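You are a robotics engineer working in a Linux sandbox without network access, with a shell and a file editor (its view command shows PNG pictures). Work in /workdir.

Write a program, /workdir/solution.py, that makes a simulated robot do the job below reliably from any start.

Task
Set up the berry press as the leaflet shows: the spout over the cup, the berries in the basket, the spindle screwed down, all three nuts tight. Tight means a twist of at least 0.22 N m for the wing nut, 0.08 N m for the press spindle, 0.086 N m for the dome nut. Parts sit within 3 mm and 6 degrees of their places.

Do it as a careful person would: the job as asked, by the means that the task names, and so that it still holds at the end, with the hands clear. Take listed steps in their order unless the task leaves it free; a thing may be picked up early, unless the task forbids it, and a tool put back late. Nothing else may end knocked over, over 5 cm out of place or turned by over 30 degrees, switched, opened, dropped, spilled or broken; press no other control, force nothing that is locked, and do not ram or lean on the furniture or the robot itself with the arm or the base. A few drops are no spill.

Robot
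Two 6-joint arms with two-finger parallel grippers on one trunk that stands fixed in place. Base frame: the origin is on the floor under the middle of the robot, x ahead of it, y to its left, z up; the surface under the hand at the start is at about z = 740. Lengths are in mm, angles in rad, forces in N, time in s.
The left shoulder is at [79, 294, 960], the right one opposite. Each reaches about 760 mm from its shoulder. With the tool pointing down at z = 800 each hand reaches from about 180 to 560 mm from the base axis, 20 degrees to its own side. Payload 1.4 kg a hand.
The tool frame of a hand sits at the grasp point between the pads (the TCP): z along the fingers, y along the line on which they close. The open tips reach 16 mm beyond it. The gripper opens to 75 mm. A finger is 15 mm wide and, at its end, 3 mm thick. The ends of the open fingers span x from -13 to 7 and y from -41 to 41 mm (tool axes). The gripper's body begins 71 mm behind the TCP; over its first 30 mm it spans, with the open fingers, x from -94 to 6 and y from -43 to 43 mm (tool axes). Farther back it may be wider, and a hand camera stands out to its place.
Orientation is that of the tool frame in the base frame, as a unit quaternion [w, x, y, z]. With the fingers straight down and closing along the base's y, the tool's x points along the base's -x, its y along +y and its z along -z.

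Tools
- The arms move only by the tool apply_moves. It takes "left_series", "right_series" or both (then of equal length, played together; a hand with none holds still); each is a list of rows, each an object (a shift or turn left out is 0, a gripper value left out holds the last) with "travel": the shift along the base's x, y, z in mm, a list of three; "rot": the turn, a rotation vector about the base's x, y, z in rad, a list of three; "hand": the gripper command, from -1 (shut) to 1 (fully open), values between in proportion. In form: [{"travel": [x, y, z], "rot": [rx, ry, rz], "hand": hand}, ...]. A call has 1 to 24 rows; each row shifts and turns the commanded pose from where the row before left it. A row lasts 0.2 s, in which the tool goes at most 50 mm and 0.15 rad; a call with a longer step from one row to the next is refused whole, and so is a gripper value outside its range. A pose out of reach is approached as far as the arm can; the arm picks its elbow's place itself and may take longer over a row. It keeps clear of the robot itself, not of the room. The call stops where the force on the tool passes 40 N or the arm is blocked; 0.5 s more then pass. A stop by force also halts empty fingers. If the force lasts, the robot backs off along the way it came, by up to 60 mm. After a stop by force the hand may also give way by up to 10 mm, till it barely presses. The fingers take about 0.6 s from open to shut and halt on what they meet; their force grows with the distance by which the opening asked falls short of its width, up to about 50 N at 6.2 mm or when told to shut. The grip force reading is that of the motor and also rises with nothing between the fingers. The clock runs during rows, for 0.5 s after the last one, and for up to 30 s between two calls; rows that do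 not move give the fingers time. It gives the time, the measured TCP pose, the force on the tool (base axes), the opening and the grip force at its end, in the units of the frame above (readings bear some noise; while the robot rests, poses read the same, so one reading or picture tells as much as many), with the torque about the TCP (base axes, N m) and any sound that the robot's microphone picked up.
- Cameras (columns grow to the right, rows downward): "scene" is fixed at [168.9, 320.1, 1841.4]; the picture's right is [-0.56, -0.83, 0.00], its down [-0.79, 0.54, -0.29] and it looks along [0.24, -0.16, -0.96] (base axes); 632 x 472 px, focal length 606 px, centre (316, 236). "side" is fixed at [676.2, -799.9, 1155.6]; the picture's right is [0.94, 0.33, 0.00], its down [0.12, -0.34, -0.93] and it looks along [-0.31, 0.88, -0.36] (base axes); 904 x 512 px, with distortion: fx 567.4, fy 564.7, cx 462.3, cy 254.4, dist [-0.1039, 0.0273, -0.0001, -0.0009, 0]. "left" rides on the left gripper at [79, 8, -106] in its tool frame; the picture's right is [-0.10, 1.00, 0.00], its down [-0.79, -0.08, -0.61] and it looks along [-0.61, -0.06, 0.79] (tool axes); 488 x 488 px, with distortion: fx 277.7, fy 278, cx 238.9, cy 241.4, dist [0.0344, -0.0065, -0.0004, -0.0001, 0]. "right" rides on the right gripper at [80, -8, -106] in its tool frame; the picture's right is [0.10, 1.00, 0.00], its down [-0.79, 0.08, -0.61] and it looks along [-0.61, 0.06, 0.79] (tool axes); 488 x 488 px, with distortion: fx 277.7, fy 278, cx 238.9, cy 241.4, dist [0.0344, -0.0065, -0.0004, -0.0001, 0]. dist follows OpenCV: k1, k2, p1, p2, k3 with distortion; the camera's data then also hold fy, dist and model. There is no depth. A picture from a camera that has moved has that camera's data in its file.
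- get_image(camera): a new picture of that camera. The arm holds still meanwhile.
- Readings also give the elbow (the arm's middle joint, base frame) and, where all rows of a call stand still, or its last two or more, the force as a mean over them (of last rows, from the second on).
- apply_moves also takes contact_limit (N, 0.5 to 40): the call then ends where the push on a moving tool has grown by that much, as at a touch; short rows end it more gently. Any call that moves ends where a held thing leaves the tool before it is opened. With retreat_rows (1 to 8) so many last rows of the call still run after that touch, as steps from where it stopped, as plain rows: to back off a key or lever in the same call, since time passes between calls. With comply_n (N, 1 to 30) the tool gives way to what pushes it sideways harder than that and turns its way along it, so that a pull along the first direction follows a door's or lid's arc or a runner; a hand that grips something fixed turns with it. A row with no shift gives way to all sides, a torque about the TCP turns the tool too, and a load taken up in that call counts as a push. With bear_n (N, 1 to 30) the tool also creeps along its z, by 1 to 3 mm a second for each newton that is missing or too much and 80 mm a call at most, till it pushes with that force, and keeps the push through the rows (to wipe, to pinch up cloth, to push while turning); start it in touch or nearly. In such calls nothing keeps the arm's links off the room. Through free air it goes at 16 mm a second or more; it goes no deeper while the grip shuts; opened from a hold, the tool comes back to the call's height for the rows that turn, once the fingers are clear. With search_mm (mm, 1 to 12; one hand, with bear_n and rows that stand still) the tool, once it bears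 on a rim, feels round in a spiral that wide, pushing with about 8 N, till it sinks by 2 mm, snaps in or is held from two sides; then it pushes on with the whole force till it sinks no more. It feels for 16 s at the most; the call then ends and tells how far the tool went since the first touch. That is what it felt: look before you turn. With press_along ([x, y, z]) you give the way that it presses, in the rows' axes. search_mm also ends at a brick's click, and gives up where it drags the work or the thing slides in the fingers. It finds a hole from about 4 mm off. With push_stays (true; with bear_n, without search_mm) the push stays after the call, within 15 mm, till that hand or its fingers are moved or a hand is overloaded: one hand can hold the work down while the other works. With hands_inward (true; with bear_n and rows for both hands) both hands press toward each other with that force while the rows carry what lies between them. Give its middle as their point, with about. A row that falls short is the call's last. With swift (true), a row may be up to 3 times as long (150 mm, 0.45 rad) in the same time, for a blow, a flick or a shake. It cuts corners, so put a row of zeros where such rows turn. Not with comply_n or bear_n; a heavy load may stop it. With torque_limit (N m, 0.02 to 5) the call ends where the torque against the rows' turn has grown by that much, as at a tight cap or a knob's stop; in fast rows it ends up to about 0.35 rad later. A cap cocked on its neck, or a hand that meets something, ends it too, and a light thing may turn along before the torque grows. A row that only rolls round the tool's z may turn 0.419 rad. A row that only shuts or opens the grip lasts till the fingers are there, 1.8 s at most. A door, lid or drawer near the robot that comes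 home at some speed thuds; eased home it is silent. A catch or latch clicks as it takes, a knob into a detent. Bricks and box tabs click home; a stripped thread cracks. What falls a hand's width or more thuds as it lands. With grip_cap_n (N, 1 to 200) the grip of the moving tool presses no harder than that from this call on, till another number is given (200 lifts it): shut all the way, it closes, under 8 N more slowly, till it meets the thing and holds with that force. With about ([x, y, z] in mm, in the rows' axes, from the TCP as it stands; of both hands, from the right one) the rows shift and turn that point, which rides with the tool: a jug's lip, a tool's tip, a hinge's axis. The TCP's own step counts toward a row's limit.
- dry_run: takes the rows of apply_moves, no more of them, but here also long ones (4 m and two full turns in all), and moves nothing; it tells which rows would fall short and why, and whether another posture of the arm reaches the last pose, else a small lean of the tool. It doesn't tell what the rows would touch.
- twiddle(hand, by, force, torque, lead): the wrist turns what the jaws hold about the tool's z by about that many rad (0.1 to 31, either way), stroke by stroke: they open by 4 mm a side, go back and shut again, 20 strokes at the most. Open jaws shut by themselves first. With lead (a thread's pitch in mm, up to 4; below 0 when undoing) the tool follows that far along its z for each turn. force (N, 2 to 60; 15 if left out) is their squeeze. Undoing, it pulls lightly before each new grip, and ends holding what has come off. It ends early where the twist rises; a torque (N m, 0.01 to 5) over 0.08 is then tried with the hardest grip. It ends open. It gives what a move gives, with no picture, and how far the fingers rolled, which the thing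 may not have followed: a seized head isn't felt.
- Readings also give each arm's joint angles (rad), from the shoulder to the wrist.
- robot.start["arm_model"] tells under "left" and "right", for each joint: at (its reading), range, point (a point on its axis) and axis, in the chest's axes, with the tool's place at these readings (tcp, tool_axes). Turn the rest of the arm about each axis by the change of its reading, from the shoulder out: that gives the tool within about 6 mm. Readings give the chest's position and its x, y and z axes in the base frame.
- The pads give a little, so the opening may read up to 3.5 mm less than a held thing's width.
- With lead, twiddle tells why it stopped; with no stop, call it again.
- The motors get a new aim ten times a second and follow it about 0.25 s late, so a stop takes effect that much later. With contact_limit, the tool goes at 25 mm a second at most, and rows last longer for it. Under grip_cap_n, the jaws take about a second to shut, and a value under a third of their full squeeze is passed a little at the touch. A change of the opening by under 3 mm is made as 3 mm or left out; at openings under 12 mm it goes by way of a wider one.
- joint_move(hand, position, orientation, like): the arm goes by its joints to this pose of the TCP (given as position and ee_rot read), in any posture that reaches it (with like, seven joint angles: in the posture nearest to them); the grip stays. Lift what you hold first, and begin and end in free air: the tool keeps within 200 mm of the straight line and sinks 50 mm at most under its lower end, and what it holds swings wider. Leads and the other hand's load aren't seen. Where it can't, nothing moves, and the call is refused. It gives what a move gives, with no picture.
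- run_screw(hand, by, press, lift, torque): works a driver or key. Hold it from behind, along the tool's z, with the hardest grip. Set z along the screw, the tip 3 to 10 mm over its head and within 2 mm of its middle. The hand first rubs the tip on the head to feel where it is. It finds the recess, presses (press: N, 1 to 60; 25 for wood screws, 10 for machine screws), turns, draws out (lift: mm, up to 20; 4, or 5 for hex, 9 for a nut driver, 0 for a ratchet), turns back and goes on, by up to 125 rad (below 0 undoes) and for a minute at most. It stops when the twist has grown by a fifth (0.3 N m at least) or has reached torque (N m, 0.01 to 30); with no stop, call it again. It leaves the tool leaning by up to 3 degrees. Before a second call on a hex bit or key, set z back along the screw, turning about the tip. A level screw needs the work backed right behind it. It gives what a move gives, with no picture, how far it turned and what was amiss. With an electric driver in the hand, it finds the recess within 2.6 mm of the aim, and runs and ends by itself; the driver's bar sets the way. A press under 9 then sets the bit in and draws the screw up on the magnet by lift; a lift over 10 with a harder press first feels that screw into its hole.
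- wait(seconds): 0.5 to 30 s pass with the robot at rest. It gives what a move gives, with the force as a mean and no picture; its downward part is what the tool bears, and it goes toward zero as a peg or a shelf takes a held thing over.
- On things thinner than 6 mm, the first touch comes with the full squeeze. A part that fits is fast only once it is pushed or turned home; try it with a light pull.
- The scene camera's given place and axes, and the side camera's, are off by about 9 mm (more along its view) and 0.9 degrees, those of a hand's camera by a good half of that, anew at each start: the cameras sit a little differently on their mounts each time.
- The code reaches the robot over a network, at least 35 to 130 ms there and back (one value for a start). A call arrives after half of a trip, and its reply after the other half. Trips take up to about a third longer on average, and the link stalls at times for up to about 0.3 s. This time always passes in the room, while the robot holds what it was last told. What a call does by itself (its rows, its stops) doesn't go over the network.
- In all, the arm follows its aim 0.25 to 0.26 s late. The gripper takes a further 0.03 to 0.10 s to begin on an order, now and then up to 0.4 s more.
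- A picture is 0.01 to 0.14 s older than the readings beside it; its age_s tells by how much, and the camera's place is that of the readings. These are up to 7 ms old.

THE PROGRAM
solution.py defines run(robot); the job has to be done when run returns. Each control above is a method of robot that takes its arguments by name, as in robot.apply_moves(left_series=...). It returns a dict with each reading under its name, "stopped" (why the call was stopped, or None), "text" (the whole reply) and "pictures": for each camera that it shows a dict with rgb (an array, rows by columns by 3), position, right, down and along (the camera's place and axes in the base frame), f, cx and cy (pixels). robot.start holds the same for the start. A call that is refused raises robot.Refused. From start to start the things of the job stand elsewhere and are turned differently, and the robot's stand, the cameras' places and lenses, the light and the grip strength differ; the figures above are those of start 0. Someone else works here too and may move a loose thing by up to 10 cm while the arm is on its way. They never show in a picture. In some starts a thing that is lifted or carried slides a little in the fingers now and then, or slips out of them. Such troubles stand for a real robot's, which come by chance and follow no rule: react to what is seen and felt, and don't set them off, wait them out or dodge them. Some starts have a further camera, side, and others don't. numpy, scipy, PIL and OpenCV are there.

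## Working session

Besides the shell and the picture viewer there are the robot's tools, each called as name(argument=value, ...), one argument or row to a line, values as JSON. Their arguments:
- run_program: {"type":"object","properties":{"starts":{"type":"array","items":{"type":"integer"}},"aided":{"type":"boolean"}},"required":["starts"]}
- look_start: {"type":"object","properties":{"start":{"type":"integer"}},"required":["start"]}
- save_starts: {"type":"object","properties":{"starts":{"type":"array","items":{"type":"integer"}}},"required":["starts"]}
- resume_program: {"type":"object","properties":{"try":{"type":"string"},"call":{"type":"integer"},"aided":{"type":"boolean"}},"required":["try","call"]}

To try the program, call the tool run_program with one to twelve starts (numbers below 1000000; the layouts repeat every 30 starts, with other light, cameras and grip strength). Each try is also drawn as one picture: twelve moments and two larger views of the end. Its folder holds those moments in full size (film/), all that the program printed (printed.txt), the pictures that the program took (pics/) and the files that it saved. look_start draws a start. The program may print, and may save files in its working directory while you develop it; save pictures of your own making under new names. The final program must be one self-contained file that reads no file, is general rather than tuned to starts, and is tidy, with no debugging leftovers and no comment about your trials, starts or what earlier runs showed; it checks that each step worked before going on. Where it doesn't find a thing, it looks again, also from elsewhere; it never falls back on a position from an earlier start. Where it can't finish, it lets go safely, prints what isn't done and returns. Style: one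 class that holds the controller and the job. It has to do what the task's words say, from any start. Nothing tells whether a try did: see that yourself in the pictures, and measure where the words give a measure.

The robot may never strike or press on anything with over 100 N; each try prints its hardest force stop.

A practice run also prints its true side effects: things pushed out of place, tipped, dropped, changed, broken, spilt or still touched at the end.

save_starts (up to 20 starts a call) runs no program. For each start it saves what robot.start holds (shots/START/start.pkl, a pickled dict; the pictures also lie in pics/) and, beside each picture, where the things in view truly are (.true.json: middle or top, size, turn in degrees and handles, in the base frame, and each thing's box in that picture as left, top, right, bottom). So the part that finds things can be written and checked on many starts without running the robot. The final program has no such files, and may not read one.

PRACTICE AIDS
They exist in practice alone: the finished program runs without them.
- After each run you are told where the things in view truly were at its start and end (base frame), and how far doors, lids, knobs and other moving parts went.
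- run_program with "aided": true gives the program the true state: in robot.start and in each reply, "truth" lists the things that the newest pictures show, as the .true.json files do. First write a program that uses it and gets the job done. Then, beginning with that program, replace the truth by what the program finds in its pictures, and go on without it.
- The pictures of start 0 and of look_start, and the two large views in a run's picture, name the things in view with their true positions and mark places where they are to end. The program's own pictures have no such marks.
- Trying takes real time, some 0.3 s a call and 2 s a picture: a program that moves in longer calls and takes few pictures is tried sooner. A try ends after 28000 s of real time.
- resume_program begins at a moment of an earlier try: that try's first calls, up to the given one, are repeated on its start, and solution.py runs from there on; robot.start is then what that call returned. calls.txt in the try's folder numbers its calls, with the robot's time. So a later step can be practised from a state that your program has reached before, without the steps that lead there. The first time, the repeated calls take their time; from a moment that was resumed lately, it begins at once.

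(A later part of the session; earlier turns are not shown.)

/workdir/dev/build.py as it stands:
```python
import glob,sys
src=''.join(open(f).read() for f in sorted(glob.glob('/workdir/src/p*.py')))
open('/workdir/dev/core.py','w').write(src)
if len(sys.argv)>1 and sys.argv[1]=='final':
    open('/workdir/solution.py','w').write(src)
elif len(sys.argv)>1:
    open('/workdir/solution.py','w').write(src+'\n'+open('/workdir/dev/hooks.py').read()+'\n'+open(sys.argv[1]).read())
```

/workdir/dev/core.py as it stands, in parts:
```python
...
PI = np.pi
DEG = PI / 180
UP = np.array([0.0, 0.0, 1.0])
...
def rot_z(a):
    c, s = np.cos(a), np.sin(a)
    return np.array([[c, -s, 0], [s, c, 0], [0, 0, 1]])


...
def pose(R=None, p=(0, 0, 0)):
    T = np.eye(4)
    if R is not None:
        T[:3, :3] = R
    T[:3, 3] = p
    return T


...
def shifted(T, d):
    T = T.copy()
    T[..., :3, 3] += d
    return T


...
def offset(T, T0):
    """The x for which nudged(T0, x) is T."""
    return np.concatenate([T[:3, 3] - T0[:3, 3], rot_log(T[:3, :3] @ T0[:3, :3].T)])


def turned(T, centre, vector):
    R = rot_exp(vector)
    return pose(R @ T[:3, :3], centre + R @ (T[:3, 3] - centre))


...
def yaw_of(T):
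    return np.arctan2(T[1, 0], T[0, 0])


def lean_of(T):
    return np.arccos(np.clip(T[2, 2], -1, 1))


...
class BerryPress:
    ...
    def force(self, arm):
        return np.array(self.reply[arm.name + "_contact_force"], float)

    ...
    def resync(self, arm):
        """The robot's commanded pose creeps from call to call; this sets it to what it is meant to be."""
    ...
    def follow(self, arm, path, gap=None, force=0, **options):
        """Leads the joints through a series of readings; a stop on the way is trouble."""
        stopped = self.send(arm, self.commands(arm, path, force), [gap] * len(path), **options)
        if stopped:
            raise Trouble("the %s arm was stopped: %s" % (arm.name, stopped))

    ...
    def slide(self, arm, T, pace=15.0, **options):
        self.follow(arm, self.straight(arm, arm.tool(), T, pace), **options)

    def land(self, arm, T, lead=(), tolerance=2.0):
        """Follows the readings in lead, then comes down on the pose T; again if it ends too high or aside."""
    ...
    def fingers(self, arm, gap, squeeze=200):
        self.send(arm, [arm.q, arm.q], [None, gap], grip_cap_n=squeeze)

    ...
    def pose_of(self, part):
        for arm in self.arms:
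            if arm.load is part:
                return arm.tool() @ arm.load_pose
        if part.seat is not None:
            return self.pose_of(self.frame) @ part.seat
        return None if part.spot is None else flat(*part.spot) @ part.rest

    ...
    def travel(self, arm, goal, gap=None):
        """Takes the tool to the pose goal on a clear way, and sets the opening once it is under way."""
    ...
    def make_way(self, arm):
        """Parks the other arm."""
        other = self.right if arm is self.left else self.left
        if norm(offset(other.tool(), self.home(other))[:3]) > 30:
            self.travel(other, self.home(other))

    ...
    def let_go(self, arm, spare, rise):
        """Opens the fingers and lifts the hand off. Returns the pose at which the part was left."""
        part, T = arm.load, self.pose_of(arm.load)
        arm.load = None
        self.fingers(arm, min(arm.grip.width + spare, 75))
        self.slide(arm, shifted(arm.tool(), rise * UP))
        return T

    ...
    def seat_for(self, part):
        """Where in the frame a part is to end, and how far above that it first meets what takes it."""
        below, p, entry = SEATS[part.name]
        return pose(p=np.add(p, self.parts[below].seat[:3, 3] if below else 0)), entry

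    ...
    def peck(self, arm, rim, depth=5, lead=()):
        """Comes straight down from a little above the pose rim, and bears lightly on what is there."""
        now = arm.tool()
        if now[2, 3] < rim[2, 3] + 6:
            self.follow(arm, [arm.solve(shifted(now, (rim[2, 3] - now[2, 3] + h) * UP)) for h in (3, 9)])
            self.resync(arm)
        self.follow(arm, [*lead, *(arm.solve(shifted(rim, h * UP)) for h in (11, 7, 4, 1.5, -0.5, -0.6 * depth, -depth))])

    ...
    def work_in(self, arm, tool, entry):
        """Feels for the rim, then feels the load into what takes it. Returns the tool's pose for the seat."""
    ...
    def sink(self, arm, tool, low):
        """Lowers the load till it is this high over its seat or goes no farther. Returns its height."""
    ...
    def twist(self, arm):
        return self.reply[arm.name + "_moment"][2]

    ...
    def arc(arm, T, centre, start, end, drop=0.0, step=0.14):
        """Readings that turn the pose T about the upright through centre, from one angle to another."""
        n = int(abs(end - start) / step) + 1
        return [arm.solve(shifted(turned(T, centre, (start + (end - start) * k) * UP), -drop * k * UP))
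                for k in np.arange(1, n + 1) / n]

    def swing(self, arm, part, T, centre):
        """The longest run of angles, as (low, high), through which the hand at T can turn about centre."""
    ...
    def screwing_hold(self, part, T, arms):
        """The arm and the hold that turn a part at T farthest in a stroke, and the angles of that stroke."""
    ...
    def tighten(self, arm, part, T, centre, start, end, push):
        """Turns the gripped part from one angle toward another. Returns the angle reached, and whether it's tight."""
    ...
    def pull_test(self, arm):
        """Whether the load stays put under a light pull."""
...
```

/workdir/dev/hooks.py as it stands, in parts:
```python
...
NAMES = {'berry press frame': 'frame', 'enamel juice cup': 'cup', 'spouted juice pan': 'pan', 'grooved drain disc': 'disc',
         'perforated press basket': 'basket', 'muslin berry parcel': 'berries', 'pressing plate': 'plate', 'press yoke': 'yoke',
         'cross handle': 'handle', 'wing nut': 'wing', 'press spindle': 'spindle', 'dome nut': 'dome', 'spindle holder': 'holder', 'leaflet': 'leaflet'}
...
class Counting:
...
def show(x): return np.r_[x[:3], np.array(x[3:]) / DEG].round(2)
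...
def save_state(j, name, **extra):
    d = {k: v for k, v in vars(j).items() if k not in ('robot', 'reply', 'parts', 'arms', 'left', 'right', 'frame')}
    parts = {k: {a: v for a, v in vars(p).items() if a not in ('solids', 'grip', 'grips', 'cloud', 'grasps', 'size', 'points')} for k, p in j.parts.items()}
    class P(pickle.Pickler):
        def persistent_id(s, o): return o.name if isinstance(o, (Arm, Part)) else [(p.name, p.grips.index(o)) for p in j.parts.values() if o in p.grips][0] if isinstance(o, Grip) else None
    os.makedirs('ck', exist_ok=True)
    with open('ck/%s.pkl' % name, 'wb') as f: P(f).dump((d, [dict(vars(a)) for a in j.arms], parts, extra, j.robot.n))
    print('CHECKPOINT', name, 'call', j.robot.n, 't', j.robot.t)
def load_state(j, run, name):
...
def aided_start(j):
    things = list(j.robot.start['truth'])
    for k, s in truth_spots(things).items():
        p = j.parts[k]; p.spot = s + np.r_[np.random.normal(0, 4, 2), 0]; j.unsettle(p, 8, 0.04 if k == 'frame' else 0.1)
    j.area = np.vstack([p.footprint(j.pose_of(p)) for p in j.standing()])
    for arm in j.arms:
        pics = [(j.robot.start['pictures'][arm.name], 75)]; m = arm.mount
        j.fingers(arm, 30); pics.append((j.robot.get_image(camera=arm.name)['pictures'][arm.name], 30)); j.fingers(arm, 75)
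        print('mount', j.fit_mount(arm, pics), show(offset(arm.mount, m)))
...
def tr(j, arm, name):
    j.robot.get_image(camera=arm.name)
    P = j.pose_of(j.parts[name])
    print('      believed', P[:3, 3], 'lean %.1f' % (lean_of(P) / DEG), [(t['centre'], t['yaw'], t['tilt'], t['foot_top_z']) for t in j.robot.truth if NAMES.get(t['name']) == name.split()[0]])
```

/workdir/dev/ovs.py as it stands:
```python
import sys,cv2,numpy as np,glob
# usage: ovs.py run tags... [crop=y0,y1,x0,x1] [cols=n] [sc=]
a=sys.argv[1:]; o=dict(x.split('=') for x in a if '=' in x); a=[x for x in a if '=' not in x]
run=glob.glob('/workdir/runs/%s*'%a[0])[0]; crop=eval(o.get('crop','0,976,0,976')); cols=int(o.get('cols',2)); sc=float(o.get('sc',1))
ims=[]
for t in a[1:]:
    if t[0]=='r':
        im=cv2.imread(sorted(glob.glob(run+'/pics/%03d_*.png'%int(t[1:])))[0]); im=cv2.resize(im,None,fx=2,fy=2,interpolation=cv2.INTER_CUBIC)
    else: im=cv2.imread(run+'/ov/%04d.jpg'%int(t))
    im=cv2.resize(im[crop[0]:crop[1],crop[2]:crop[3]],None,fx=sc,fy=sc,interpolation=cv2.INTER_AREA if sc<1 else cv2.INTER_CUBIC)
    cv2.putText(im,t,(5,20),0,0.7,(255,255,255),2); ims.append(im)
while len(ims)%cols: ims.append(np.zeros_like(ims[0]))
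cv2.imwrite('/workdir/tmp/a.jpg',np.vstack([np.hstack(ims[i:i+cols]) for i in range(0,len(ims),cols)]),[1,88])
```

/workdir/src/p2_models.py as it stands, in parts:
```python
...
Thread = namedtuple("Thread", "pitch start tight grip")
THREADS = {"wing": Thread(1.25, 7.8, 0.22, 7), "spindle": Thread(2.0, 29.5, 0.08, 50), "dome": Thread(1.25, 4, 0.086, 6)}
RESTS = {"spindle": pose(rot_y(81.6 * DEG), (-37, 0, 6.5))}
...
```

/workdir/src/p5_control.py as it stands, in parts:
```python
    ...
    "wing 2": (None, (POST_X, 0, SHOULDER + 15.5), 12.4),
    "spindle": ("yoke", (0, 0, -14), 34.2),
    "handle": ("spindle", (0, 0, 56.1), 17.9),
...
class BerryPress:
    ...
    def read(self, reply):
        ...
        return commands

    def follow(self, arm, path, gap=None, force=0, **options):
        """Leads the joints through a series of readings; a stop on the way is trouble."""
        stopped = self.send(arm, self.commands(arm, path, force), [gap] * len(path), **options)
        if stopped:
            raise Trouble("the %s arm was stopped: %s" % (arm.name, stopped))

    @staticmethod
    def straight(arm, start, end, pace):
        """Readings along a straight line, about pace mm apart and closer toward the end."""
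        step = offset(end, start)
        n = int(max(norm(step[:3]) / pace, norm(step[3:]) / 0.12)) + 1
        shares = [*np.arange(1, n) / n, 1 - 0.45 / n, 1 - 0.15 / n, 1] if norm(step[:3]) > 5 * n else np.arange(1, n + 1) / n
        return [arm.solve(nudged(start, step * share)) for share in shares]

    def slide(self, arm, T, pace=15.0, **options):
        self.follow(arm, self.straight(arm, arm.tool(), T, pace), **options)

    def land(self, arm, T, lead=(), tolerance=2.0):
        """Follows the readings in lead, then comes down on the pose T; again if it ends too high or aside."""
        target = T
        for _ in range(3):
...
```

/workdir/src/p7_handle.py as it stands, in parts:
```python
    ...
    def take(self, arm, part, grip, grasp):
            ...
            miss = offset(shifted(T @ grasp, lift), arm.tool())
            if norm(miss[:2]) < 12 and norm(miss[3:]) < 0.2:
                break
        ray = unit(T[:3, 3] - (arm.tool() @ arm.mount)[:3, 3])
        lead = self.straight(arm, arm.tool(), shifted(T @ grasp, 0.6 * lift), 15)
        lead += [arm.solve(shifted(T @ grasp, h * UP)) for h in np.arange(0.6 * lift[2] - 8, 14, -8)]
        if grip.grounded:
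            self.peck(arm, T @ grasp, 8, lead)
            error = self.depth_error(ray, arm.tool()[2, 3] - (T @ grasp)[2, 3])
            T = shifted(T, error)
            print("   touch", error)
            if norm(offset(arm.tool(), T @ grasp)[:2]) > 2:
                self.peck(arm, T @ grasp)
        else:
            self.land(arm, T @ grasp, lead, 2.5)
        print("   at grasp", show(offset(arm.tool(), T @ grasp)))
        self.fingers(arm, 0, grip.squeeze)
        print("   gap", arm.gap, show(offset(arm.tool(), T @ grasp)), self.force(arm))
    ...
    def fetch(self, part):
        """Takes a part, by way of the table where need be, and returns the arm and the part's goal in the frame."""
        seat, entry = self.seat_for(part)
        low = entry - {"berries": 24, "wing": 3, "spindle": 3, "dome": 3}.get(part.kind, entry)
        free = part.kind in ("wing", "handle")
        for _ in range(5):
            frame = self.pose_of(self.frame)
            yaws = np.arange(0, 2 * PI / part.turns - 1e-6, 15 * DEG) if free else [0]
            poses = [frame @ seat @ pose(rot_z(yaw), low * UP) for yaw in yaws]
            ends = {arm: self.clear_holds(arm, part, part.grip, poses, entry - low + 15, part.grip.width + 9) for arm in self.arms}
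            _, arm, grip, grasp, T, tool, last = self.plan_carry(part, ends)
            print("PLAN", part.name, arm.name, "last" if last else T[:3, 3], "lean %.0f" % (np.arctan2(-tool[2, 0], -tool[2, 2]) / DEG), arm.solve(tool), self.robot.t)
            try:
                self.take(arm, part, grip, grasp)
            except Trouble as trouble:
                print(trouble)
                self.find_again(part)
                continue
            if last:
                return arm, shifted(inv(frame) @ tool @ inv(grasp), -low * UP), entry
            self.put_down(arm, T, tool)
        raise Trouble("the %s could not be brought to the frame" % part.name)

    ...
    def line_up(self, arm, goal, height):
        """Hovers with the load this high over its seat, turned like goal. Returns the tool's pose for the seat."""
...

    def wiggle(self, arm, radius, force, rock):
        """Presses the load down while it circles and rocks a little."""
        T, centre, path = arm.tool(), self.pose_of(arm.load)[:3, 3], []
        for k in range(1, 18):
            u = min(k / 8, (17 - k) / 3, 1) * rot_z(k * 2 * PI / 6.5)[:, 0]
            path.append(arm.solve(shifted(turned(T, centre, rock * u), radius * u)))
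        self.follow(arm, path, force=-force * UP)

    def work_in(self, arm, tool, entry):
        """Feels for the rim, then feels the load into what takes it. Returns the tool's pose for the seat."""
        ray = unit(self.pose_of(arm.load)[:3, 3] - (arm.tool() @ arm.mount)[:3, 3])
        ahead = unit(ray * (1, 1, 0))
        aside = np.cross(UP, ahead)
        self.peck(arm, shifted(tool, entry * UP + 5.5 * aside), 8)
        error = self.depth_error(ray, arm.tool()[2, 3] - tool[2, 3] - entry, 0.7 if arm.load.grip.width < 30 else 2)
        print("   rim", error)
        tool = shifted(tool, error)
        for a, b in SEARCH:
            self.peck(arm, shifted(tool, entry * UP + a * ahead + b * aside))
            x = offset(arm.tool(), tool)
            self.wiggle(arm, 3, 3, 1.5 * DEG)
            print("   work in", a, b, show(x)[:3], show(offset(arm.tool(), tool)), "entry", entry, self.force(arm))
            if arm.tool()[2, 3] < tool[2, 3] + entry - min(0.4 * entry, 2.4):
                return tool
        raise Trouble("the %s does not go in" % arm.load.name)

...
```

View /workdir/tmp/a.jpg

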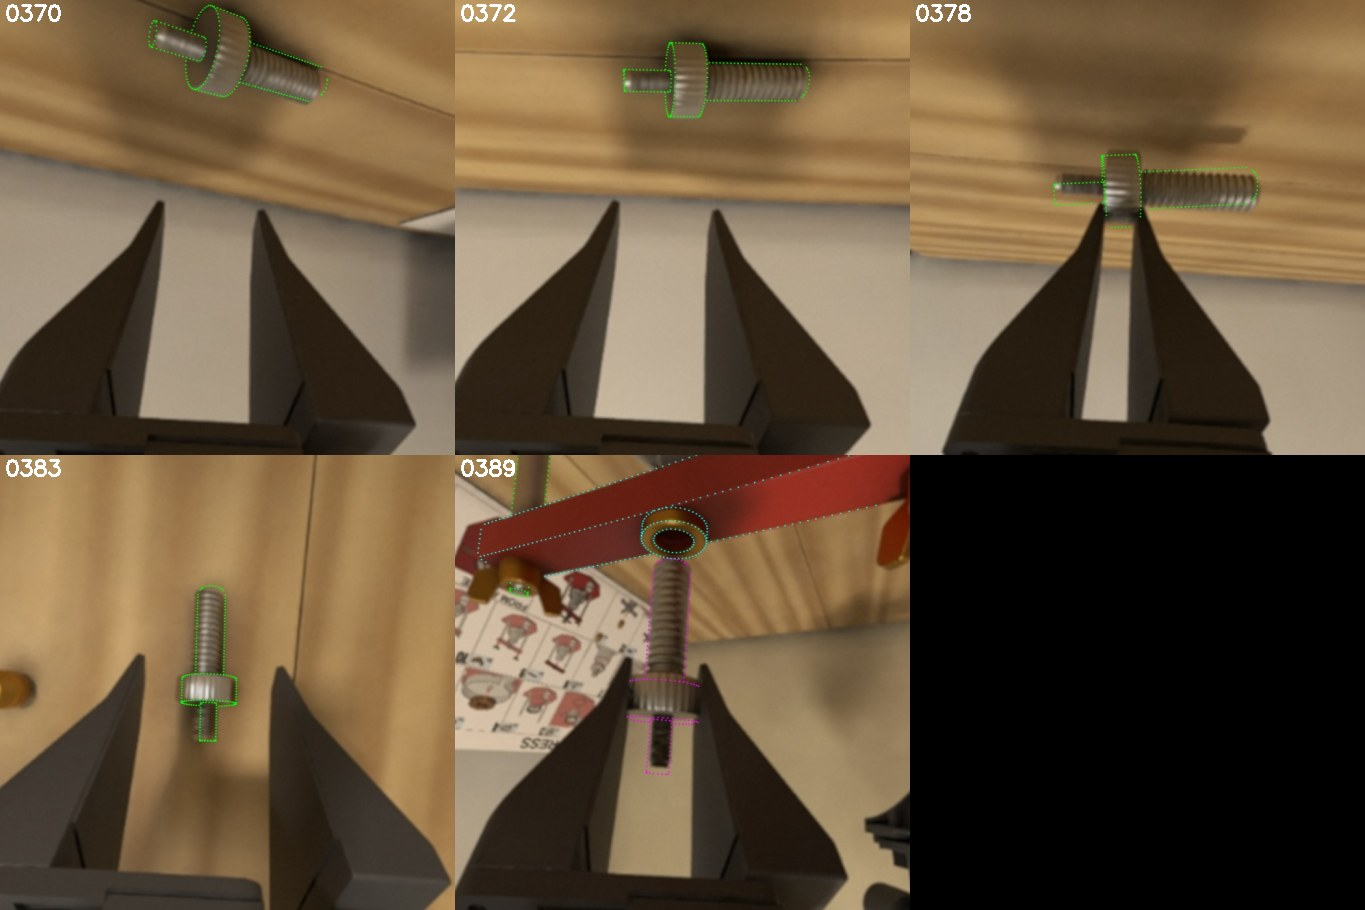

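```bash
cd /workdir && sed -i "s/j.unsettle(p, 8, 0.04 if k == 'frame' else 0.1)/j.unsettle(p, 8, 0.04 if k == 'frame' else 1.3 if k == 'spindle' else 0.1)/" dev/hooks.py && cat > dev/t_b.py <<'EOF'
def run(robot):
    robot = Counting(robot); j = BerryPress(robot); e = load_state(j, '033_start3', 'spindle')
    arm, goal, entry, tool = e['arm'], e['goal'], e['entry'], e['tool']; j.resync(arm); part = arm.load
    tool = j.work_in(arm, tool, entry); tr(j, arm, 'spindle')
    j.sink(arm, tool, entry - 12); tr(j, arm, 'spindle')
    T, centre = arm.tool(), j.pose_of(part)[:3, 3]
    low, high = j.swing(arm, part, T, centre); print('swing', low / DEG, high / DEG, 'h', offset(T, tool)[2]); a = 0
    for b in (-0.2, -0.5, -0.9):
        j.follow(arm, j.arc(arm, T, centre, a, b), force=-2 * UP); a = b; print(j.twist(arm)); tr(j, arm, 'spindle')
        if j.pull_test(arm): break
    else: return
    part.seat = pose(rot_z(yaw_of(inv(j.pose_of(j.frame)) @ j.pose_of(part))), j.seat_for(part)[0][:3, 3] + offset(arm.tool(), tool)[2] * UP)
    j.let_go(arm, 20, 30); tr(j, arm, 'spindle')
    save_state(j, 'spindle_in')
EOF
python3 dev/build.py dev/t_b.py
```

```text
(no output)
```

resume_program(
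  try="033_start3",
  call=389,
  aided=true,
)

```text
start 3: the program ran to its end; ended at 812 s after 17 calls; force stops 0; side effects: none; picture: runs/034_start3/film.png
truly, at the start (base frame, mm): berry press frame middle [349.0, 38.0, 830.0], turned -3.0 degrees; enamel juice cup middle [533.0, 85.0, 757.0], turned -149.0 degrees; spouted juice pan middle [486.0, 301.0, 750.0], turned -91.0 degrees; grooved drain disc middle [346.0, 197.0, 745.0], turned 151.0 degrees; perforated press basket middle [282.0, 436.0, 774.0], turned -135.0 degrees; muslin berry parcel middle [468.0, 419.0, 761.0], turned -73.0 degrees; pressing plate middle [450.0, -276.0, 756.0], turned 24.0 degrees; press yoke middle [547.0, -153.0, 750.0], turned 107.0 degrees; cross handle middle [637.0, 37.0, 745.0], turned 99.0 degrees; wing nut middle [590.0, -360.0, 750.0], turned 31.0 degrees; wing nut middle [252.0, -229.0, 750.0], turned -120.0 degrees; press spindle middle [680.0, -113.0, 751.0], turned 18.0 degrees; dome nut middle [378.0, -286.0, 750.0], turned 36.0 degrees; spindle holder middle [445.0, -110.0, 753.0], turned -90.0 degrees; leaflet middle [723.0, 338.0, 873.0], turned -89.0 degrees
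truly, at the end (base frame, mm): berry press frame middle [349.0, 38.0, 830.0], turned -3.0 degrees; enamel juice cup middle [345.0, -19.0, 769.0], turned 148.0 degrees; spouted juice pan middle [349.0, 57.0, 802.0], turned -3.0 degrees; perforated press basket middle [348.0, 73.0, 830.0], turned 176.0 degrees; pressing plate middle [348.0, 72.0, 864.0], turned 71.0 degrees; press yoke middle [351.0, 72.0, 902.0], turned -3.0 degrees; cross handle middle [637.0, 37.0, 745.0], turned 99.0 degrees; wing nut middle [271.0, 77.0, 918.0], turned 40.0 degrees; wing nut middle [430.0, 68.0, 918.0], turned -49.0 degrees; press spindle middle [351.0, 72.0, 942.0], turned -151.0 degrees; dome nut middle [378.0, -286.0, 750.0], turned 36.0 degrees; spindle holder middle [445.0, -110.0, 753.0], turned -90.0 degrees
```

```bash
cd /workdir && cat runs/034_start3/out.txt | cut -c1-200
```

```text
   rim [-1.64 -2.77  2.12]
   work in 0 0 [ 1.09  0.67 31.33] [ 1.77  0.36 26.54 -0.16 -0.19 -0.03] entry 34.2 [3.2 3.6 1.7]
      believed [349.53  69.11 907.85] lean 0.3 [([351.0, 72.0, 942.0], -140.0, 0, [905.0, 979.0])]
   sink [ 2.26  0.75 26.04] [ 2.37  0.16 26.13 -0.26  0.1  -0.18] [2.1 3.1 3.7]
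      believed [349.88  68.81 907.43] lean 0.2 [([351.0, 72.0, 942.0], -139.0, 0, [905.0, 979.0])]
swing -79.97388376944899 70.02611623055103 h 26.130970367932036
0.08
      believed [348.79  69.28 907.25] lean 0.3 [([351.0, 72.0, 942.0], -151.0, 0, [905.0, 979.0])]
   pull 2.374136397932034
      believed [348.89  71.26 905.44] lean 0.0 [([351.0, 72.0, 942.0], -151.0, 0, [905.0, 979.0])]
CHECKPOINT spindle_in call 406 t 811.6
```

```bash
cd /workdir && cat > dev/t_b.py <<'EOF'
def run(robot):
    robot = Counting(robot); j = BerryPress(robot); e = load_state(j, '034_start3', 'spindle_in')
    part = j.parts['spindle']; part.seat[2, 3] = 165
    place = j.pose_of(part); centre = place[:3, 3]
    arm, hold, low, high = j.screwing_hold(part, place, j.arms); print(arm.name, lean_of(hold) / DEG, low / DEG, high / DEG)
    j.make_way(arm); angle = None; sunk = 0; total = 0
    for stroke in range(40):
        T = shifted(hold, -(sunk + 2) * UP)
        if angle is None: j.travel(arm, shifted(turned(T, centre, high * UP), 14 * UP), 42); back = []
        else: back = j.arc(arm, shifted(T, 3 * UP), centre, angle, high, 0, 0.14)
        j.land(arm, turned(T, centre, high * UP), back, 3.5); j.fingers(arm, 0); g = arm.gap
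        angle, tight = j.tighten(arm, part, T, centre, high, low, 0); total += high - angle
        j.fingers(arm, 42); robot.get_image(camera=arm.name)
        t = [t for t in robot.truth if t['name'] == 'press spindle'][0]; sunk = 905 - t['foot_top_z'][0]
        print('STROKE', stroke, 'gap', g, 'turns %.2f' % (total / 2 / PI), t['centre'], t['yaw'], t['foot_top_z'], [(t['name'], t['foot_top_z']) for t in robot.truth if t['name'] in ('pressing plate', 'muslin berry parcel')], robot.t, robot.n)
        if arm.calls > 8: j.resync(arm)
        if tight: break
        if stroke % 4 == 3: save_state(j, 's%d' % stroke)
    part.seat[2, 3] = 165 - sunk; j.slide(arm, shifted(arm.tool(), 45 * UP)); save_state(j, 'spindle_done')
EOF
python3 dev/build.py dev/t_b.py
```

```text
(no output)
```

resume_program(
  try="034_start3",
  call=406,
  aided=true,
)

```text
start 3: the program ran to its end; ended at 981 s after 62 calls; force stops 0; side effects: none; picture: runs/035_start3/film.png
truly, at the start (base frame, mm): berry press frame middle [349.0, 38.0, 830.0], turned -3.0 degrees; enamel juice cup middle [533.0, 85.0, 757.0], turned -149.0 degrees; spouted juice pan middle [486.0, 301.0, 750.0], turned -91.0 degrees; grooved drain disc middle [346.0, 197.0, 745.0], turned 151.0 degrees; perforated press basket middle [282.0, 436.0, 774.0], turned -135.0 degrees; muslin berry parcel middle [468.0, 419.0, 761.0], turned -73.0 degrees; pressing plate middle [450.0, -276.0, 756.0], turned 24.0 degrees; press yoke middle [547.0, -153.0, 750.0], turned 107.0 degrees; cross handle middle [637.0, 37.0, 745.0], turned 99.0 degrees; wing nut middle [590.0, -360.0, 750.0], turned 31.0 degrees; wing nut middle [252.0, -229.0, 750.0], turned -120.0 degrees; press spindle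 middle [680.0, -113.0, 751.0], turned 18.0 degrees; dome nut middle [378.0, -286.0, 750.0], turned 36.0 degrees; spindle holder middle [445.0, -110.0, 753.0], turned -90.0 degrees; leaflet middle [723.0, 338.0, 873.0], turned -89.0 degrees
truly, at the end (base frame, mm): berry press frame middle [349.0, 38.0, 830.0], turned -3.0 degrees; enamel juice cup middle [345.0, -19.0, 769.0], turned 148.0 degrees; spouted juice pan middle [349.0, 57.0, 802.0], turned -3.0 degrees; perforated press basket middle [348.0, 73.0, 830.0], turned 176.0 degrees; pressing plate middle [348.0, 72.0, 864.0], turned 71.0 degrees; press yoke middle [351.0, 72.0, 902.0], turned -3.0 degrees; cross handle middle [637.0, 37.0, 745.0], turned 99.0 degrees; wing nut middle [271.0, 77.0, 918.0], turned 40.0 degrees; wing nut middle [430.0, 68.0, 918.0], turned -49.0 degrees; press spindle middle [351.0, 72.0, 918.0], turned -140.0 degrees; dome nut middle [378.0, -286.0, 750.0], turned 36.0 degrees; spindle holder middle [445.0, -110.0, 753.0], turned -90.0 degrees
```

```bash
cd /workdir && cat runs/035_start3/out.txt | grep -v "land\|CHECK" | cut -c1-170 | head -90; tail -1 runs/035_start3/out.txt
```

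```text
left 165.0 -194.80486253076032 25.19513746923968
   stroke -163 -195 0.07 None 740.0 -3.7056956510443797
STROKE 0 gap 24.5 turns 0.61 [351.0, 72.0, 939.0] 20.0 [902.0, 976.0] [('pressing plate', [848.0, 880.0])] 835.3 415
   stroke -163 -195 0.08 None 740.0 -4.1275705035182
STROKE 1 gap 24.5 turns 1.22 [351.0, 72.0, 936.0] -168.0 [899.0, 973.0] [('pressing plate', [848.0, 880.0])] 854.0 421
   stroke -163 -195 0.08 None 740.0 -1.0862180186884416
STROKE 2 gap 24.8 turns 1.83 [351.0, 72.0, 933.0] 4.0 [896.0, 970.0] [('pressing plate', [848.0, 880.0])] 876.5 429
   stroke -163 -195 0.07 None 740.0 -4.931049002582768
STROKE 3 gap 24.8 turns 2.44 [351.0, 72.0, 930.0] 176.0 [893.0, 967.0] [('pressing plate', [848.0, 880.0])] 896.1 435
   stroke -163 -195 0.05 None 740.0 -3.518123817628748
STROKE 4 gap 24.5 turns 3.06 [351.0, 72.0, 926.0] -12.0 [889.0, 963.0] [('pressing plate', [848.0, 880.0])] 916.8 442
   stroke -163 -195 0.05 None 740.0 -3.6147982086329193
STROKE 5 gap 24.5 turns 3.67 [351.0, 72.0, 923.0] 160.0 [886.0, 960.0] [('pressing plate', [848.0, 880.0])] 936.0 448
   stroke -163 -195 0.04 None 740.0 -3.1356749523072267
STROKE 6 gap 24.8 turns 4.28 [351.0, 72.0, 920.0] -28.0 [883.0, 957.0] [('pressing plate', [848.0, 880.0])] 956.9 455
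   !! call 459 apply_moves stopped: stopped in row 14 (left hand): the torque grew by the amount asked; the commanded pose is now the measured one
   stroke -73 -195 -0.16 stopped in row 14 (left hand): the torque grew by the amount asked; th 740.0 -3.906098879122851
      step 0.18
      step 0.16
      step 0.2
      step 0.19
      step 0.51
STROKE 7 gap 24.5 turns 4.59 [351.0, 72.0, 918.0] -140.0 [881.0, 955.0] [('pressing plate', [848.0, 880.0])] 978.1 466
CHECKPOINT spindle_done call 468 t 980.7
```

```bash
cd /workdir; ls tmp/*.png tmp/*.jpg | head -50; ls runs/00[1-5]*/pics | head -80 | tr '\n' ' '
```

```text
tmp/a.jpg
tmp/a.png
tmp/b.png
tmp/c.png
tmp/lay.png
tmp/sc0.png
tmp/sc1.png
tmp/sc2.png
tmp/sc3.png
tmp/sc4.png
runs/003_start0/pics: 000_left.json 000_left.png 000_right.json 000_right.png 000_scene.json 000_scene.png 000_side.json 000_side.png 002_left.json 002_left.png 004_left.json 004_left.png 007_left.json 007_left.png 009_left.json 009_left.png 011_left.json 011_left.png 013_left.json 013_left.png 016_left.json 016_left.png  runs/004_start5/pics: 000_left.json 000_left.png 000_right.json 000_right.png 000_scene.json 000_scene.png 000_side.json 000_side.png 002_left.json 002_left.png 004_left.json 004_left.png 007_left.json 007_left.png 009_left.json 009_left.png 011_left.json 011_left.png  runs/005_start0/pics: 000_left.json 000_left.png 000_right.json 000_right.png 000_scene.json 000_scene.png 000_side.json 000_side.png 006_right.json 006_right.png 009_right.json 009_right.png 013_right.json 013_right.png 016_right.json 016_right.png 022_right.json 022_right.png 026_right.json 026_right.png 030_right.json 030_right.png 033_right.json 033_right.png 039_right.json 039_right.png 043_right.json 043_right.png 046_right.json 046_right.png 050_right.json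 050_right.png 056_right.json 056_right.png 059_right.json 
```

```bash
cd /workdir && python3 -c "
import cv2,numpy as np
ims=[cv2.resize(cv2.imread('runs/003_start0/pics/%03d_left.png'%i),None,fx=.6,fy=.6,interpolation=cv2.INTER_AREA) for i in (4,7,9,11,13,16)]
cv2.imwrite('tmp/a.jpg',np.vstack([np.hstack(ims[:3]),np.hstack(ims[3:])]))"
```

```text
(no output)
```

View /workdir/tmp/a.jpg

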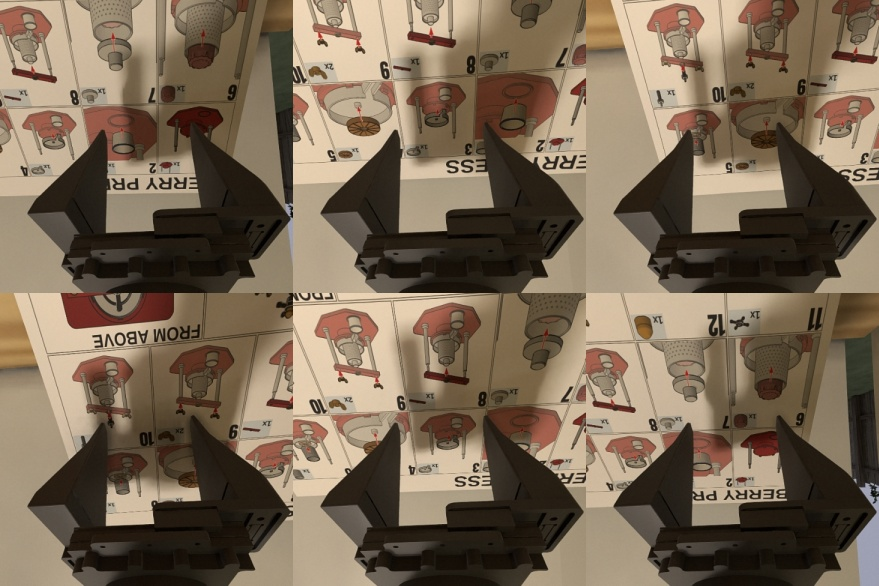

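```bash
cd /workdir && python3 -c "
import cv2,numpy as np
ims=[cv2.resize(cv2.imread('runs/004_start5/pics/%03d_left.png'%i)[::-1,::-1],None,fx=1,fy=1,interpolation=cv2.INTER_AREA)[150:] for i in (4,7,9,11)]
cv2.imwrite('tmp/a.jpg',np.vstack([np.hstack(ims[:2]),np.hstack(ims[2:])]))"
```

```text
(no output)
```

View /workdir/tmp/a.jpg

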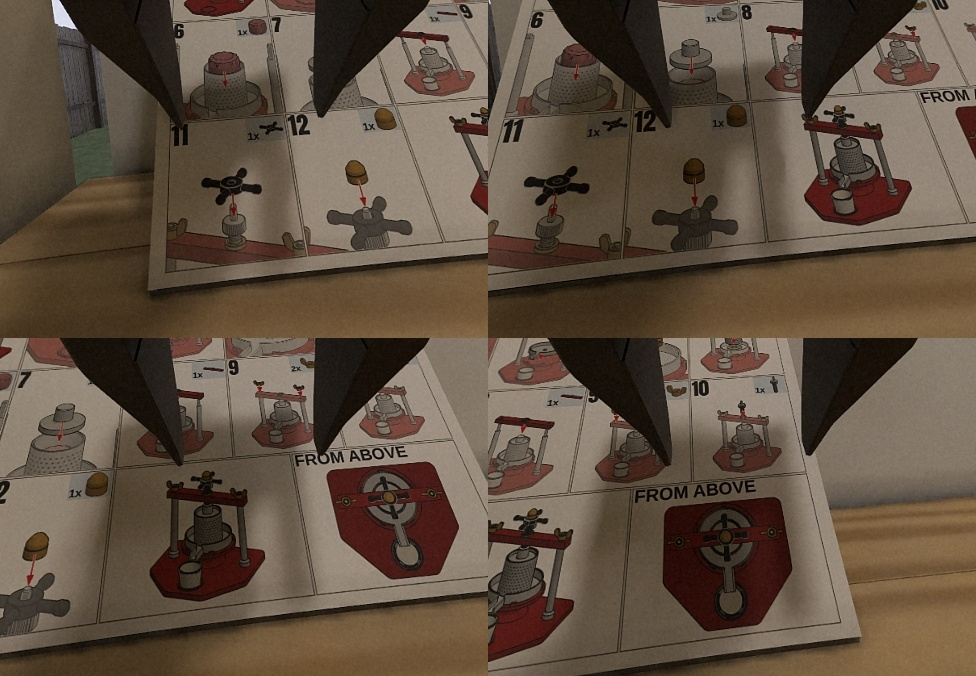

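```bash
cd /workdir && python3 - <<'EOF'
p='/workdir/src/p5_control.py'; s=open(p).read()
s=s.replace('"spindle": ("yoke", (0, 0, -14), 34.2),','"spindle": ("yoke", (0, 0, -12), 32.2),')
open(p,'w').write(s)
p='/workdir/src/p2_models.py'; s=open(p).read()
s=s.replace('Thread(2.0, 29.5, 0.08, 50)','Thread(6.0, 24.3, 0.08, 48)')
open(p,'w').write(s)
p='/workdir/src/p7_handle.py'; s=open(p).read()
s=s.replace('free = part.kind in ("wing", "handle")','free = part.kind == "wing"')
old=s[s.index("    @staticmethod\n    def depth_error"):s.index("    def wiggle(")]
s=s.replace(old,'''    @staticmethod
    def depth_error(ray, height, doubt):
        """How far off a thing is that was felt this much higher than seen, given the doubt about its depth along ray."""
        height, spread = np.clip(height, -7, 7), doubt ** 2 * ray[2] * ray
        return np.append(spread[:2] * height / (spread[2] + 0.7), height)

''')
s=s.replace("(T @ grasp)[2, 3])\n            T = shifted","(T @ grasp)[2, 3], 3)\n            T = shifted")
s=s.replace("0.7 if arm.load.grip.width < 30 else 2)",'3 if arm.load.kind in ("wing", "dome") else 1.2)')
open(p,'w').write(s)
EOF
cat > dev/t_b.py <<'EOF'
def run(robot):
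    robot = Counting(robot); j = BerryPress(robot); e = load_state(j, '035_start3', 'spindle_done')
    j.parts['spindle'].seat[2, 3] = 140.7
    part = j.parts['handle']
    arm, goal, entry = j.fetch(part); tool = j.line_up(arm, goal, entry + 11); tr(j, arm, 'handle')
    tool = j.work_in(arm, tool, entry); tr(j, arm, 'handle')
    j.sink(arm, tool, 0); tr(j, arm, 'handle')
    j.let_go(arm, 9, 45); part.seat = pose(goal[:3, :3], j.seat_for(part)[0][:3, 3]); tr(j, arm, 'handle')
    save_state(j, 'handle_done')
    part = j.parts['dome']
    arm, goal, entry = j.fetch(part); tool = j.line_up(arm, goal, entry + 11); tr(j, arm, 'dome')
    save_state(j, 'dome', goal=goal, entry=entry, tool=tool, arm=arm)
    tool = j.work_in(arm, tool, entry); tr(j, arm, 'dome')
    T, centre = arm.tool(), j.pose_of(part)[:3, 3]
    low, high = j.swing(arm, part, T, centre); print('swing', low / DEG, high / DEG, 'h', offset(T, tool)[2]); a = 0
    for b in (-0.2, -0.5, -0.9):
        j.follow(arm, j.arc(arm, T, centre, a, b), force=-2 * UP); a = b; print(j.twist(arm)); tr(j, arm, 'dome')
        if j.pull_test(arm): break
    else: return
    part.seat = pose(rot_z(yaw_of(inv(j.pose_of(j.frame)) @ j.pose_of(part))), j.seat_for(part)[0][:3, 3] + offset(arm.tool(), tool)[2] * UP)
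    j.let_go(arm, 20, 30); tr(j, arm, 'dome')
    save_state(j, 'dome_in')
EOF
python3 dev/build.py dev/t_b.py
```

```text
(no output)
```

resume_program(
  try="035_start3",
  call=468,
  aided=true,
)

```text
start 3: the program crashed; ended at 1123 s after 79 calls; force stops 0; side effects: bp dome is still touched; picture: runs/036_start3/film.png
truly, at the start (base frame, mm): berry press frame middle [349.0, 38.0, 830.0], turned -3.0 degrees; enamel juice cup middle [533.0, 85.0, 757.0], turned -149.0 degrees; spouted juice pan middle [486.0, 301.0, 750.0], turned -91.0 degrees; grooved drain disc middle [346.0, 197.0, 745.0], turned 151.0 degrees; perforated press basket middle [282.0, 436.0, 774.0], turned -135.0 degrees; muslin berry parcel middle [468.0, 419.0, 761.0], turned -73.0 degrees; pressing plate middle [450.0, -276.0, 756.0], turned 24.0 degrees; press yoke middle [547.0, -153.0, 750.0], turned 107.0 degrees; cross handle middle [637.0, 37.0, 745.0], turned 99.0 degrees; wing nut middle [590.0, -360.0, 750.0], turned 31.0 degrees; wing nut middle [252.0, -229.0, 750.0], turned -120.0 degrees; press spindle middle [680.0, -113.0, 751.0], turned 18.0 degrees; dome nut middle [378.0, -286.0, 750.0], turned 36.0 degrees; spindle holder middle [445.0, -110.0, 753.0], turned -90.0 degrees; leaflet middle [723.0, 338.0, 873.0], turned -89.0 degrees
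truly, at the end (base frame, mm): berry press frame middle [349.0, 39.0, 830.0], turned -3.0 degrees; enamel juice cup middle [345.0, -19.0, 769.0], turned 148.0 degrees; spouted juice pan middle [349.0, 57.0, 802.0], turned -3.0 degrees; perforated press basket middle [348.0, 73.0, 830.0], turned 176.0 degrees; pressing plate middle [348.0, 72.0, 864.0], turned 71.0 degrees; press yoke middle [351.0, 72.0, 902.0], turned -3.0 degrees; cross handle middle [351.0, 72.0, 943.0], turned 84.0 degrees; wing nut middle [271.0, 77.0, 918.0], turned 40.0 degrees; wing nut middle [430.0, 68.0, 918.0], turned -49.0 degrees; press spindle middle [351.0, 72.0, 918.0], turned -140.0 degrees; dome nut middle [346.0, 67.0, 965.0], turned 79.0 degrees; spindle holder middle [445.0, -110.0, 753.0], turned -90.0 degrees
Traceback (most recent call last):
  File "solution.py", line 1472, in run
    tool = j.work_in(arm, tool, entry); tr(j, arm, 'dome')
  File "solution.py", line 1242, in work_in
    raise Trouble("the %s does not go in" % arm.load.name)
<run_path>.Trouble: the dome does not go in
```

```bash
cd /workdir && cat runs/036_start3/out.txt | cut -c1-170
```

```text
PLAN handle left last lean 35 [ 0.66 -0.02  2.02  0.52  1.5  -0.17] 0
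   see 0470 handle share 0.67 chi 1.9 [ 1.94  1.82 -2.32  0.23  0.31  0.9 ]
   touch [-0.02  0.01  0.02]
   at grasp [-0.59  0.66  0.    0.15  0.29  0.24]
   gap 26.8 [ 0.34 -0.02  1.77  0.15  0.17  0.15] [-1.7  0.7  0.3]
   see 0476 frame share 0.74 chi 1.9 [ 1.11 -0.27  0.53 -0.16  0.06  0.22]
   see 0476 spindle share 0.51 chi 0.0 [ 1.38 -1.    0.16  0.13  0.1  -0.  ]
   see 0476 handle share 0.69 chi 0.0 [ 0.48 -0.17  0.4  -0.41 -0.39  0.25]
   line up [ 2.1   0.69 -1.03  0.38  0.61 -0.32]
      believed [349.69  69.69 967.21] lean 0.7 [([350.0, 70.0, 971.0], 87.0, 0, [965.0, 977.0])]
   rim [-0.33  0.41  0.92]
   work in 0 0 [ 0.29 -1.15 17.73] [-1.58  0.64  9.09  0.85  0.84  0.43] entry 17.9 [ 0.8  0.2 -0.4]
      believed [349.42  71.83 947.15] lean 1.2 [([350.0, 72.0, 952.0], 87.0, 1, [945.0, 959.0])]
   sink [-0.19 -0.12  0.36] [-0.19 -0.12  0.36  0.61  0.54  0.39] [0.2 0.2 4.1]
      believed [350.91  70.99 938.46] lean 0.8 [([351.0, 71.0, 943.0], 87.0, 1, [937.0, 949.0])]
      believed [350.37  70.15 936.8 ] lean 0.0 [([351.0, 71.0, 943.0], 87.0, 0, [937.0, 948.0])]
CHECKPOINT handle_done call 488 t 1010.7
PLAN dome right last lean 25 [ 0.89  0.53  1.2   0.97  1.52 -0.03] 1010.7
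   see 0492 dome share 0.48 chi 0.8 [-4.92  2.59 -0.84  0.    0.18 -0.02]
   touch [-0.12 -0.05  0.17]
   at grasp [-1.57  0.88  0.   -0.12  0.49 -0.41]
   gap 17.0 [-0.87  0.67  0.44 -0.7   0.4  -0.42] [ 0.6 -1.4  0.9]
   see 0497 frame share 0.60 chi 0.3 [ 0.34  0.89  0.44  0.1  -0.04  0.07]
   see 0497 spindle share 0.62 chi 0.0 [-0.3   1.54  0.22 -0.06  0.02 -0.  ]
   see 0497 dome share 0.50 chi 0.0 [ 0.33  0.81 -0.18  0.14 -0.14  0.  ]
   line up [ 0.91  2.02  2.76  0.82 -0.06  0.19]
      believed [349.43  69.99 963.29] lean 0.7 [([351.0, 71.0, 971.0], 72.0, 2, [961.0, 982.0])]
CHECKPOINT dome call 498 t 1029.2
   rim [-0.95 -1.6   1.58]
   work in 0 0 [ 1.11 -0.53  7.5 ] [ 1.1  -0.83  7.07  0.37  0.27 -0.07] entry 7.9 [3.6 3.9 5. ]
   work in 2.5 0 [0.1  1.05 7.39] [ 0.59  0.74  6.78  0.11  0.19 -0.53] entry 7.9 [0.8 0.9 2.5]
   work in -2.5 0 [-0.87 -2.95  7.72] [-0.87 -3.94  7.21  0.38 -0.16  0.28] entry 7.9 [3.2 3.5 5. ]
   work in 0 2.2 [-2.69  1.13  7.82] [-2.08 -0.17  7.44  0.06 -0.68 -0.11] entry 7.9 [2.3 3.7 5.1]
   work in 0 -2.2 [2.6  0.39 7.28] [2.39 0.28 6.75 0.63 0.25 0.01] entry 7.9 [0.6 0.7 3. ]
   work in 0 0 [-0.49 -0.45  7.69] [-0.19 -2.74  7.38  0.03  0.62  0.01] entry 7.9 [2.2 2.6 3.7]
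   work in 2.5 2.2 [0.29 2.14 7.31] [ 0.79  1.43  6.71 -0.02 -0.26 -0.73] entry 7.9 [2.7 3.7 4.2]
   work in -2.5 -2.2 [ 0.02 -3.54  7.3 ] [ 0.02 -4.03  7.16  0.61  0.49  0.16] entry 7.9 [3.7 5.5 4.8]
   work in 2.5 -2.2 [0.9  1.16 7.18] [ 1.    0.66  6.77  0.05  0.38 -0.13] entry 7.9 [2.5 3.3 3.5]
   work in -2.5 2.2 [-3.78 -1.48  7.52] [-3.37 -3.08  7.14  0.16 -0.38 -0.05] entry 7.9 [3.1 2.6 4.1]
   work in 5 0 [0.4  4.48 8.08] [ 0.51  1.07  6.81 -0.35  0.02  0.12] entry 7.9 [3.9 4.1 4.9]
   work in -5 0 [-3.37 -4.47  7.41] [-2.98 -5.06  7.08  0.67  0.42 -0.  ] entry 7.9 [2.3 4.2 4.6]
```

```bash
cd /workdir && cat > dev/t_b.py <<'EOF'
def run(robot):
    robot = Counting(robot); j = BerryPress(robot); e = load_state(j, '036_start3', 'dome')
    arm, goal, entry, tool = e['arm'], e['goal'], e['entry'], e['tool']; j.resync(arm); part = arm.load
    def tru():
        robot.get_image(camera=arm.name); d = {NAMES.get(t['name']): t for t in robot.truth}
        print('   dome', d['dome']['centre'], d['dome']['tilt'], d['dome']['foot_top_z'], 'spindle', d['spindle']['centre'], d['spindle']['foot_top_z'], 'read', show(offset(arm.tool(), tool)), j.force(arm))
        return np.subtract(d['spindle']['centre'], d['dome']['centre']) * (1, 1, 0)
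    d = tru(); aimed = shifted(tool, offset(arm.tool(), tool)[:3] * (1, 1, 0) + d)
    for k in range(4):
        j.peck(arm, shifted(aimed, entry * UP), 8); d = tru()
        if norm(d) < 0.5: break
        aimed = shifted(aimed, 0.7 * d)
    j.wiggle(arm, 2, 4, 1.5 * DEG); tru()
    T, centre = arm.tool(), j.pose_of(part)[:3, 3]
    low, high = j.swing(arm, part, T, centre); print('swing', low / DEG, high / DEG, 'h', offset(T, tool)[2]); a = 0
    for b in (-0.2, -0.5, -0.9):
        j.follow(arm, j.arc(arm, T, centre, a, b), force=-2 * UP); a = b; print(j.twist(arm)); tru()
        if j.pull_test(arm): break
    else: return
    part.seat = pose(rot_z(yaw_of(inv(j.pose_of(j.frame)) @ j.pose_of(part))), j.seat_for(part)[0][:3, 3] + offset(arm.tool(), tool)[2] * UP)
    j.let_go(arm, 20, 30); tr(j, arm, 'dome')
    save_state(j, 'dome_in')
EOF
python3 dev/build.py dev/t_b.py
```

```text
(no output)
```

resume_program(
  try="036_start3",
  call=498,
  aided=true,
)

```text
start 3: the program ran to its end; ended at 1043 s after 13 calls; force stops 0; side effects: none; picture: runs/037_start3/film.png
truly, at the start (base frame, mm): berry press frame middle [349.0, 38.0, 830.0], turned -3.0 degrees; enamel juice cup middle [533.0, 85.0, 757.0], turned -149.0 degrees; spouted juice pan middle [486.0, 301.0, 750.0], turned -91.0 degrees; grooved drain disc middle [346.0, 197.0, 745.0], turned 151.0 degrees; perforated press basket middle [282.0, 436.0, 774.0], turned -135.0 degrees; muslin berry parcel middle [468.0, 419.0, 761.0], turned -73.0 degrees; pressing plate middle [450.0, -276.0, 756.0], turned 24.0 degrees; press yoke middle [547.0, -153.0, 750.0], turned 107.0 degrees; cross handle middle [637.0, 37.0, 745.0], turned 99.0 degrees; wing nut middle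 [590.0, -360.0, 750.0], turned 31.0 degrees; wing nut middle [252.0, -229.0, 750.0], turned -120.0 degrees; press spindle middle [680.0, -113.0, 751.0], turned 18.0 degrees; dome nut middle [378.0, -286.0, 750.0], turned 36.0 degrees; spindle holder middle [445.0, -110.0, 753.0], turned -90.0 degrees; leaflet middle [723.0, 338.0, 873.0], turned -89.0 degrees
truly, at the end (base frame, mm): berry press frame middle [349.0, 38.0, 830.0], turned -3.0 degrees; enamel juice cup middle [345.0, -19.0, 769.0], turned 148.0 degrees; spouted juice pan middle [349.0, 57.0, 802.0], turned -3.0 degrees; perforated press basket middle [348.0, 73.0, 830.0], turned 176.0 degrees; pressing plate middle [348.0, 72.0, 864.0], turned 71.0 degrees; press yoke middle [351.0, 72.0, 902.0], turned -3.0 degrees; cross handle middle [352.0, 72.0, 943.0], turned 87.0 degrees; wing nut middle [271.0, 77.0, 918.0], turned 40.0 degrees; wing nut middle [430.0, 68.0, 918.0], turned -49.0 degrees; press spindle middle [351.0, 72.0, 918.0], turned -140.0 degrees; dome nut middle [351.0, 72.0, 964.0], turned 70.0 degrees; spindle holder middle [445.0, -110.0, 753.0], turned -90.0 degrees
```

```bash
cd /workdir && cat runs/037_start3/out.txt | cut -c1-200; python3 dev/ovs.py 036 492 497 crop=200,700,230,730 sc=1.2 cols=2
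```

```text
   dome [351.0, 71.0, 972.0] 2 [961.0, 982.0] spindle [351.0, 72.0, 918.0] [881.0, 955.0] read [-0.61 -2.01 16.12 -0.67  0.26 -0.13] [-1.4 -1.8 -1.2]
   dome [351.0, 72.0, 964.0] 0 [955.0, 974.0] spindle [351.0, 72.0, 918.0] [881.0, 955.0] read [-0.35 -1.13  9.17  0.73 -0.49  0.05] [2.  1.2 4.2]
   dome [351.0, 72.0, 964.0] 0 [955.0, 974.0] spindle [351.0, 72.0, 918.0] [881.0, 955.0] read [-1.05 -0.84  8.87  0.43 -0.11 -0.07] [4.1 5.1 4.4]
swing -70.13122564669877 59.868774353301234 h 8.867906348067777
0.06
   dome [351.0, 72.0, 964.0] 0 [955.0, 974.0] spindle [351.0, 72.0, 918.0] [881.0, 955.0] read [ -1.25  -0.54   8.81   0.52  -0.24 -11.37] [-2.4 -4.1 -2.1]
   pull 1.881298402824882
      believed [350.15  71.78 955.91] lean 0.0 [([351.0, 72.0, 964.0], 70.0, 0, [955.0, 974.0])]
CHECKPOINT dome_in call 511 t 1042.5
```

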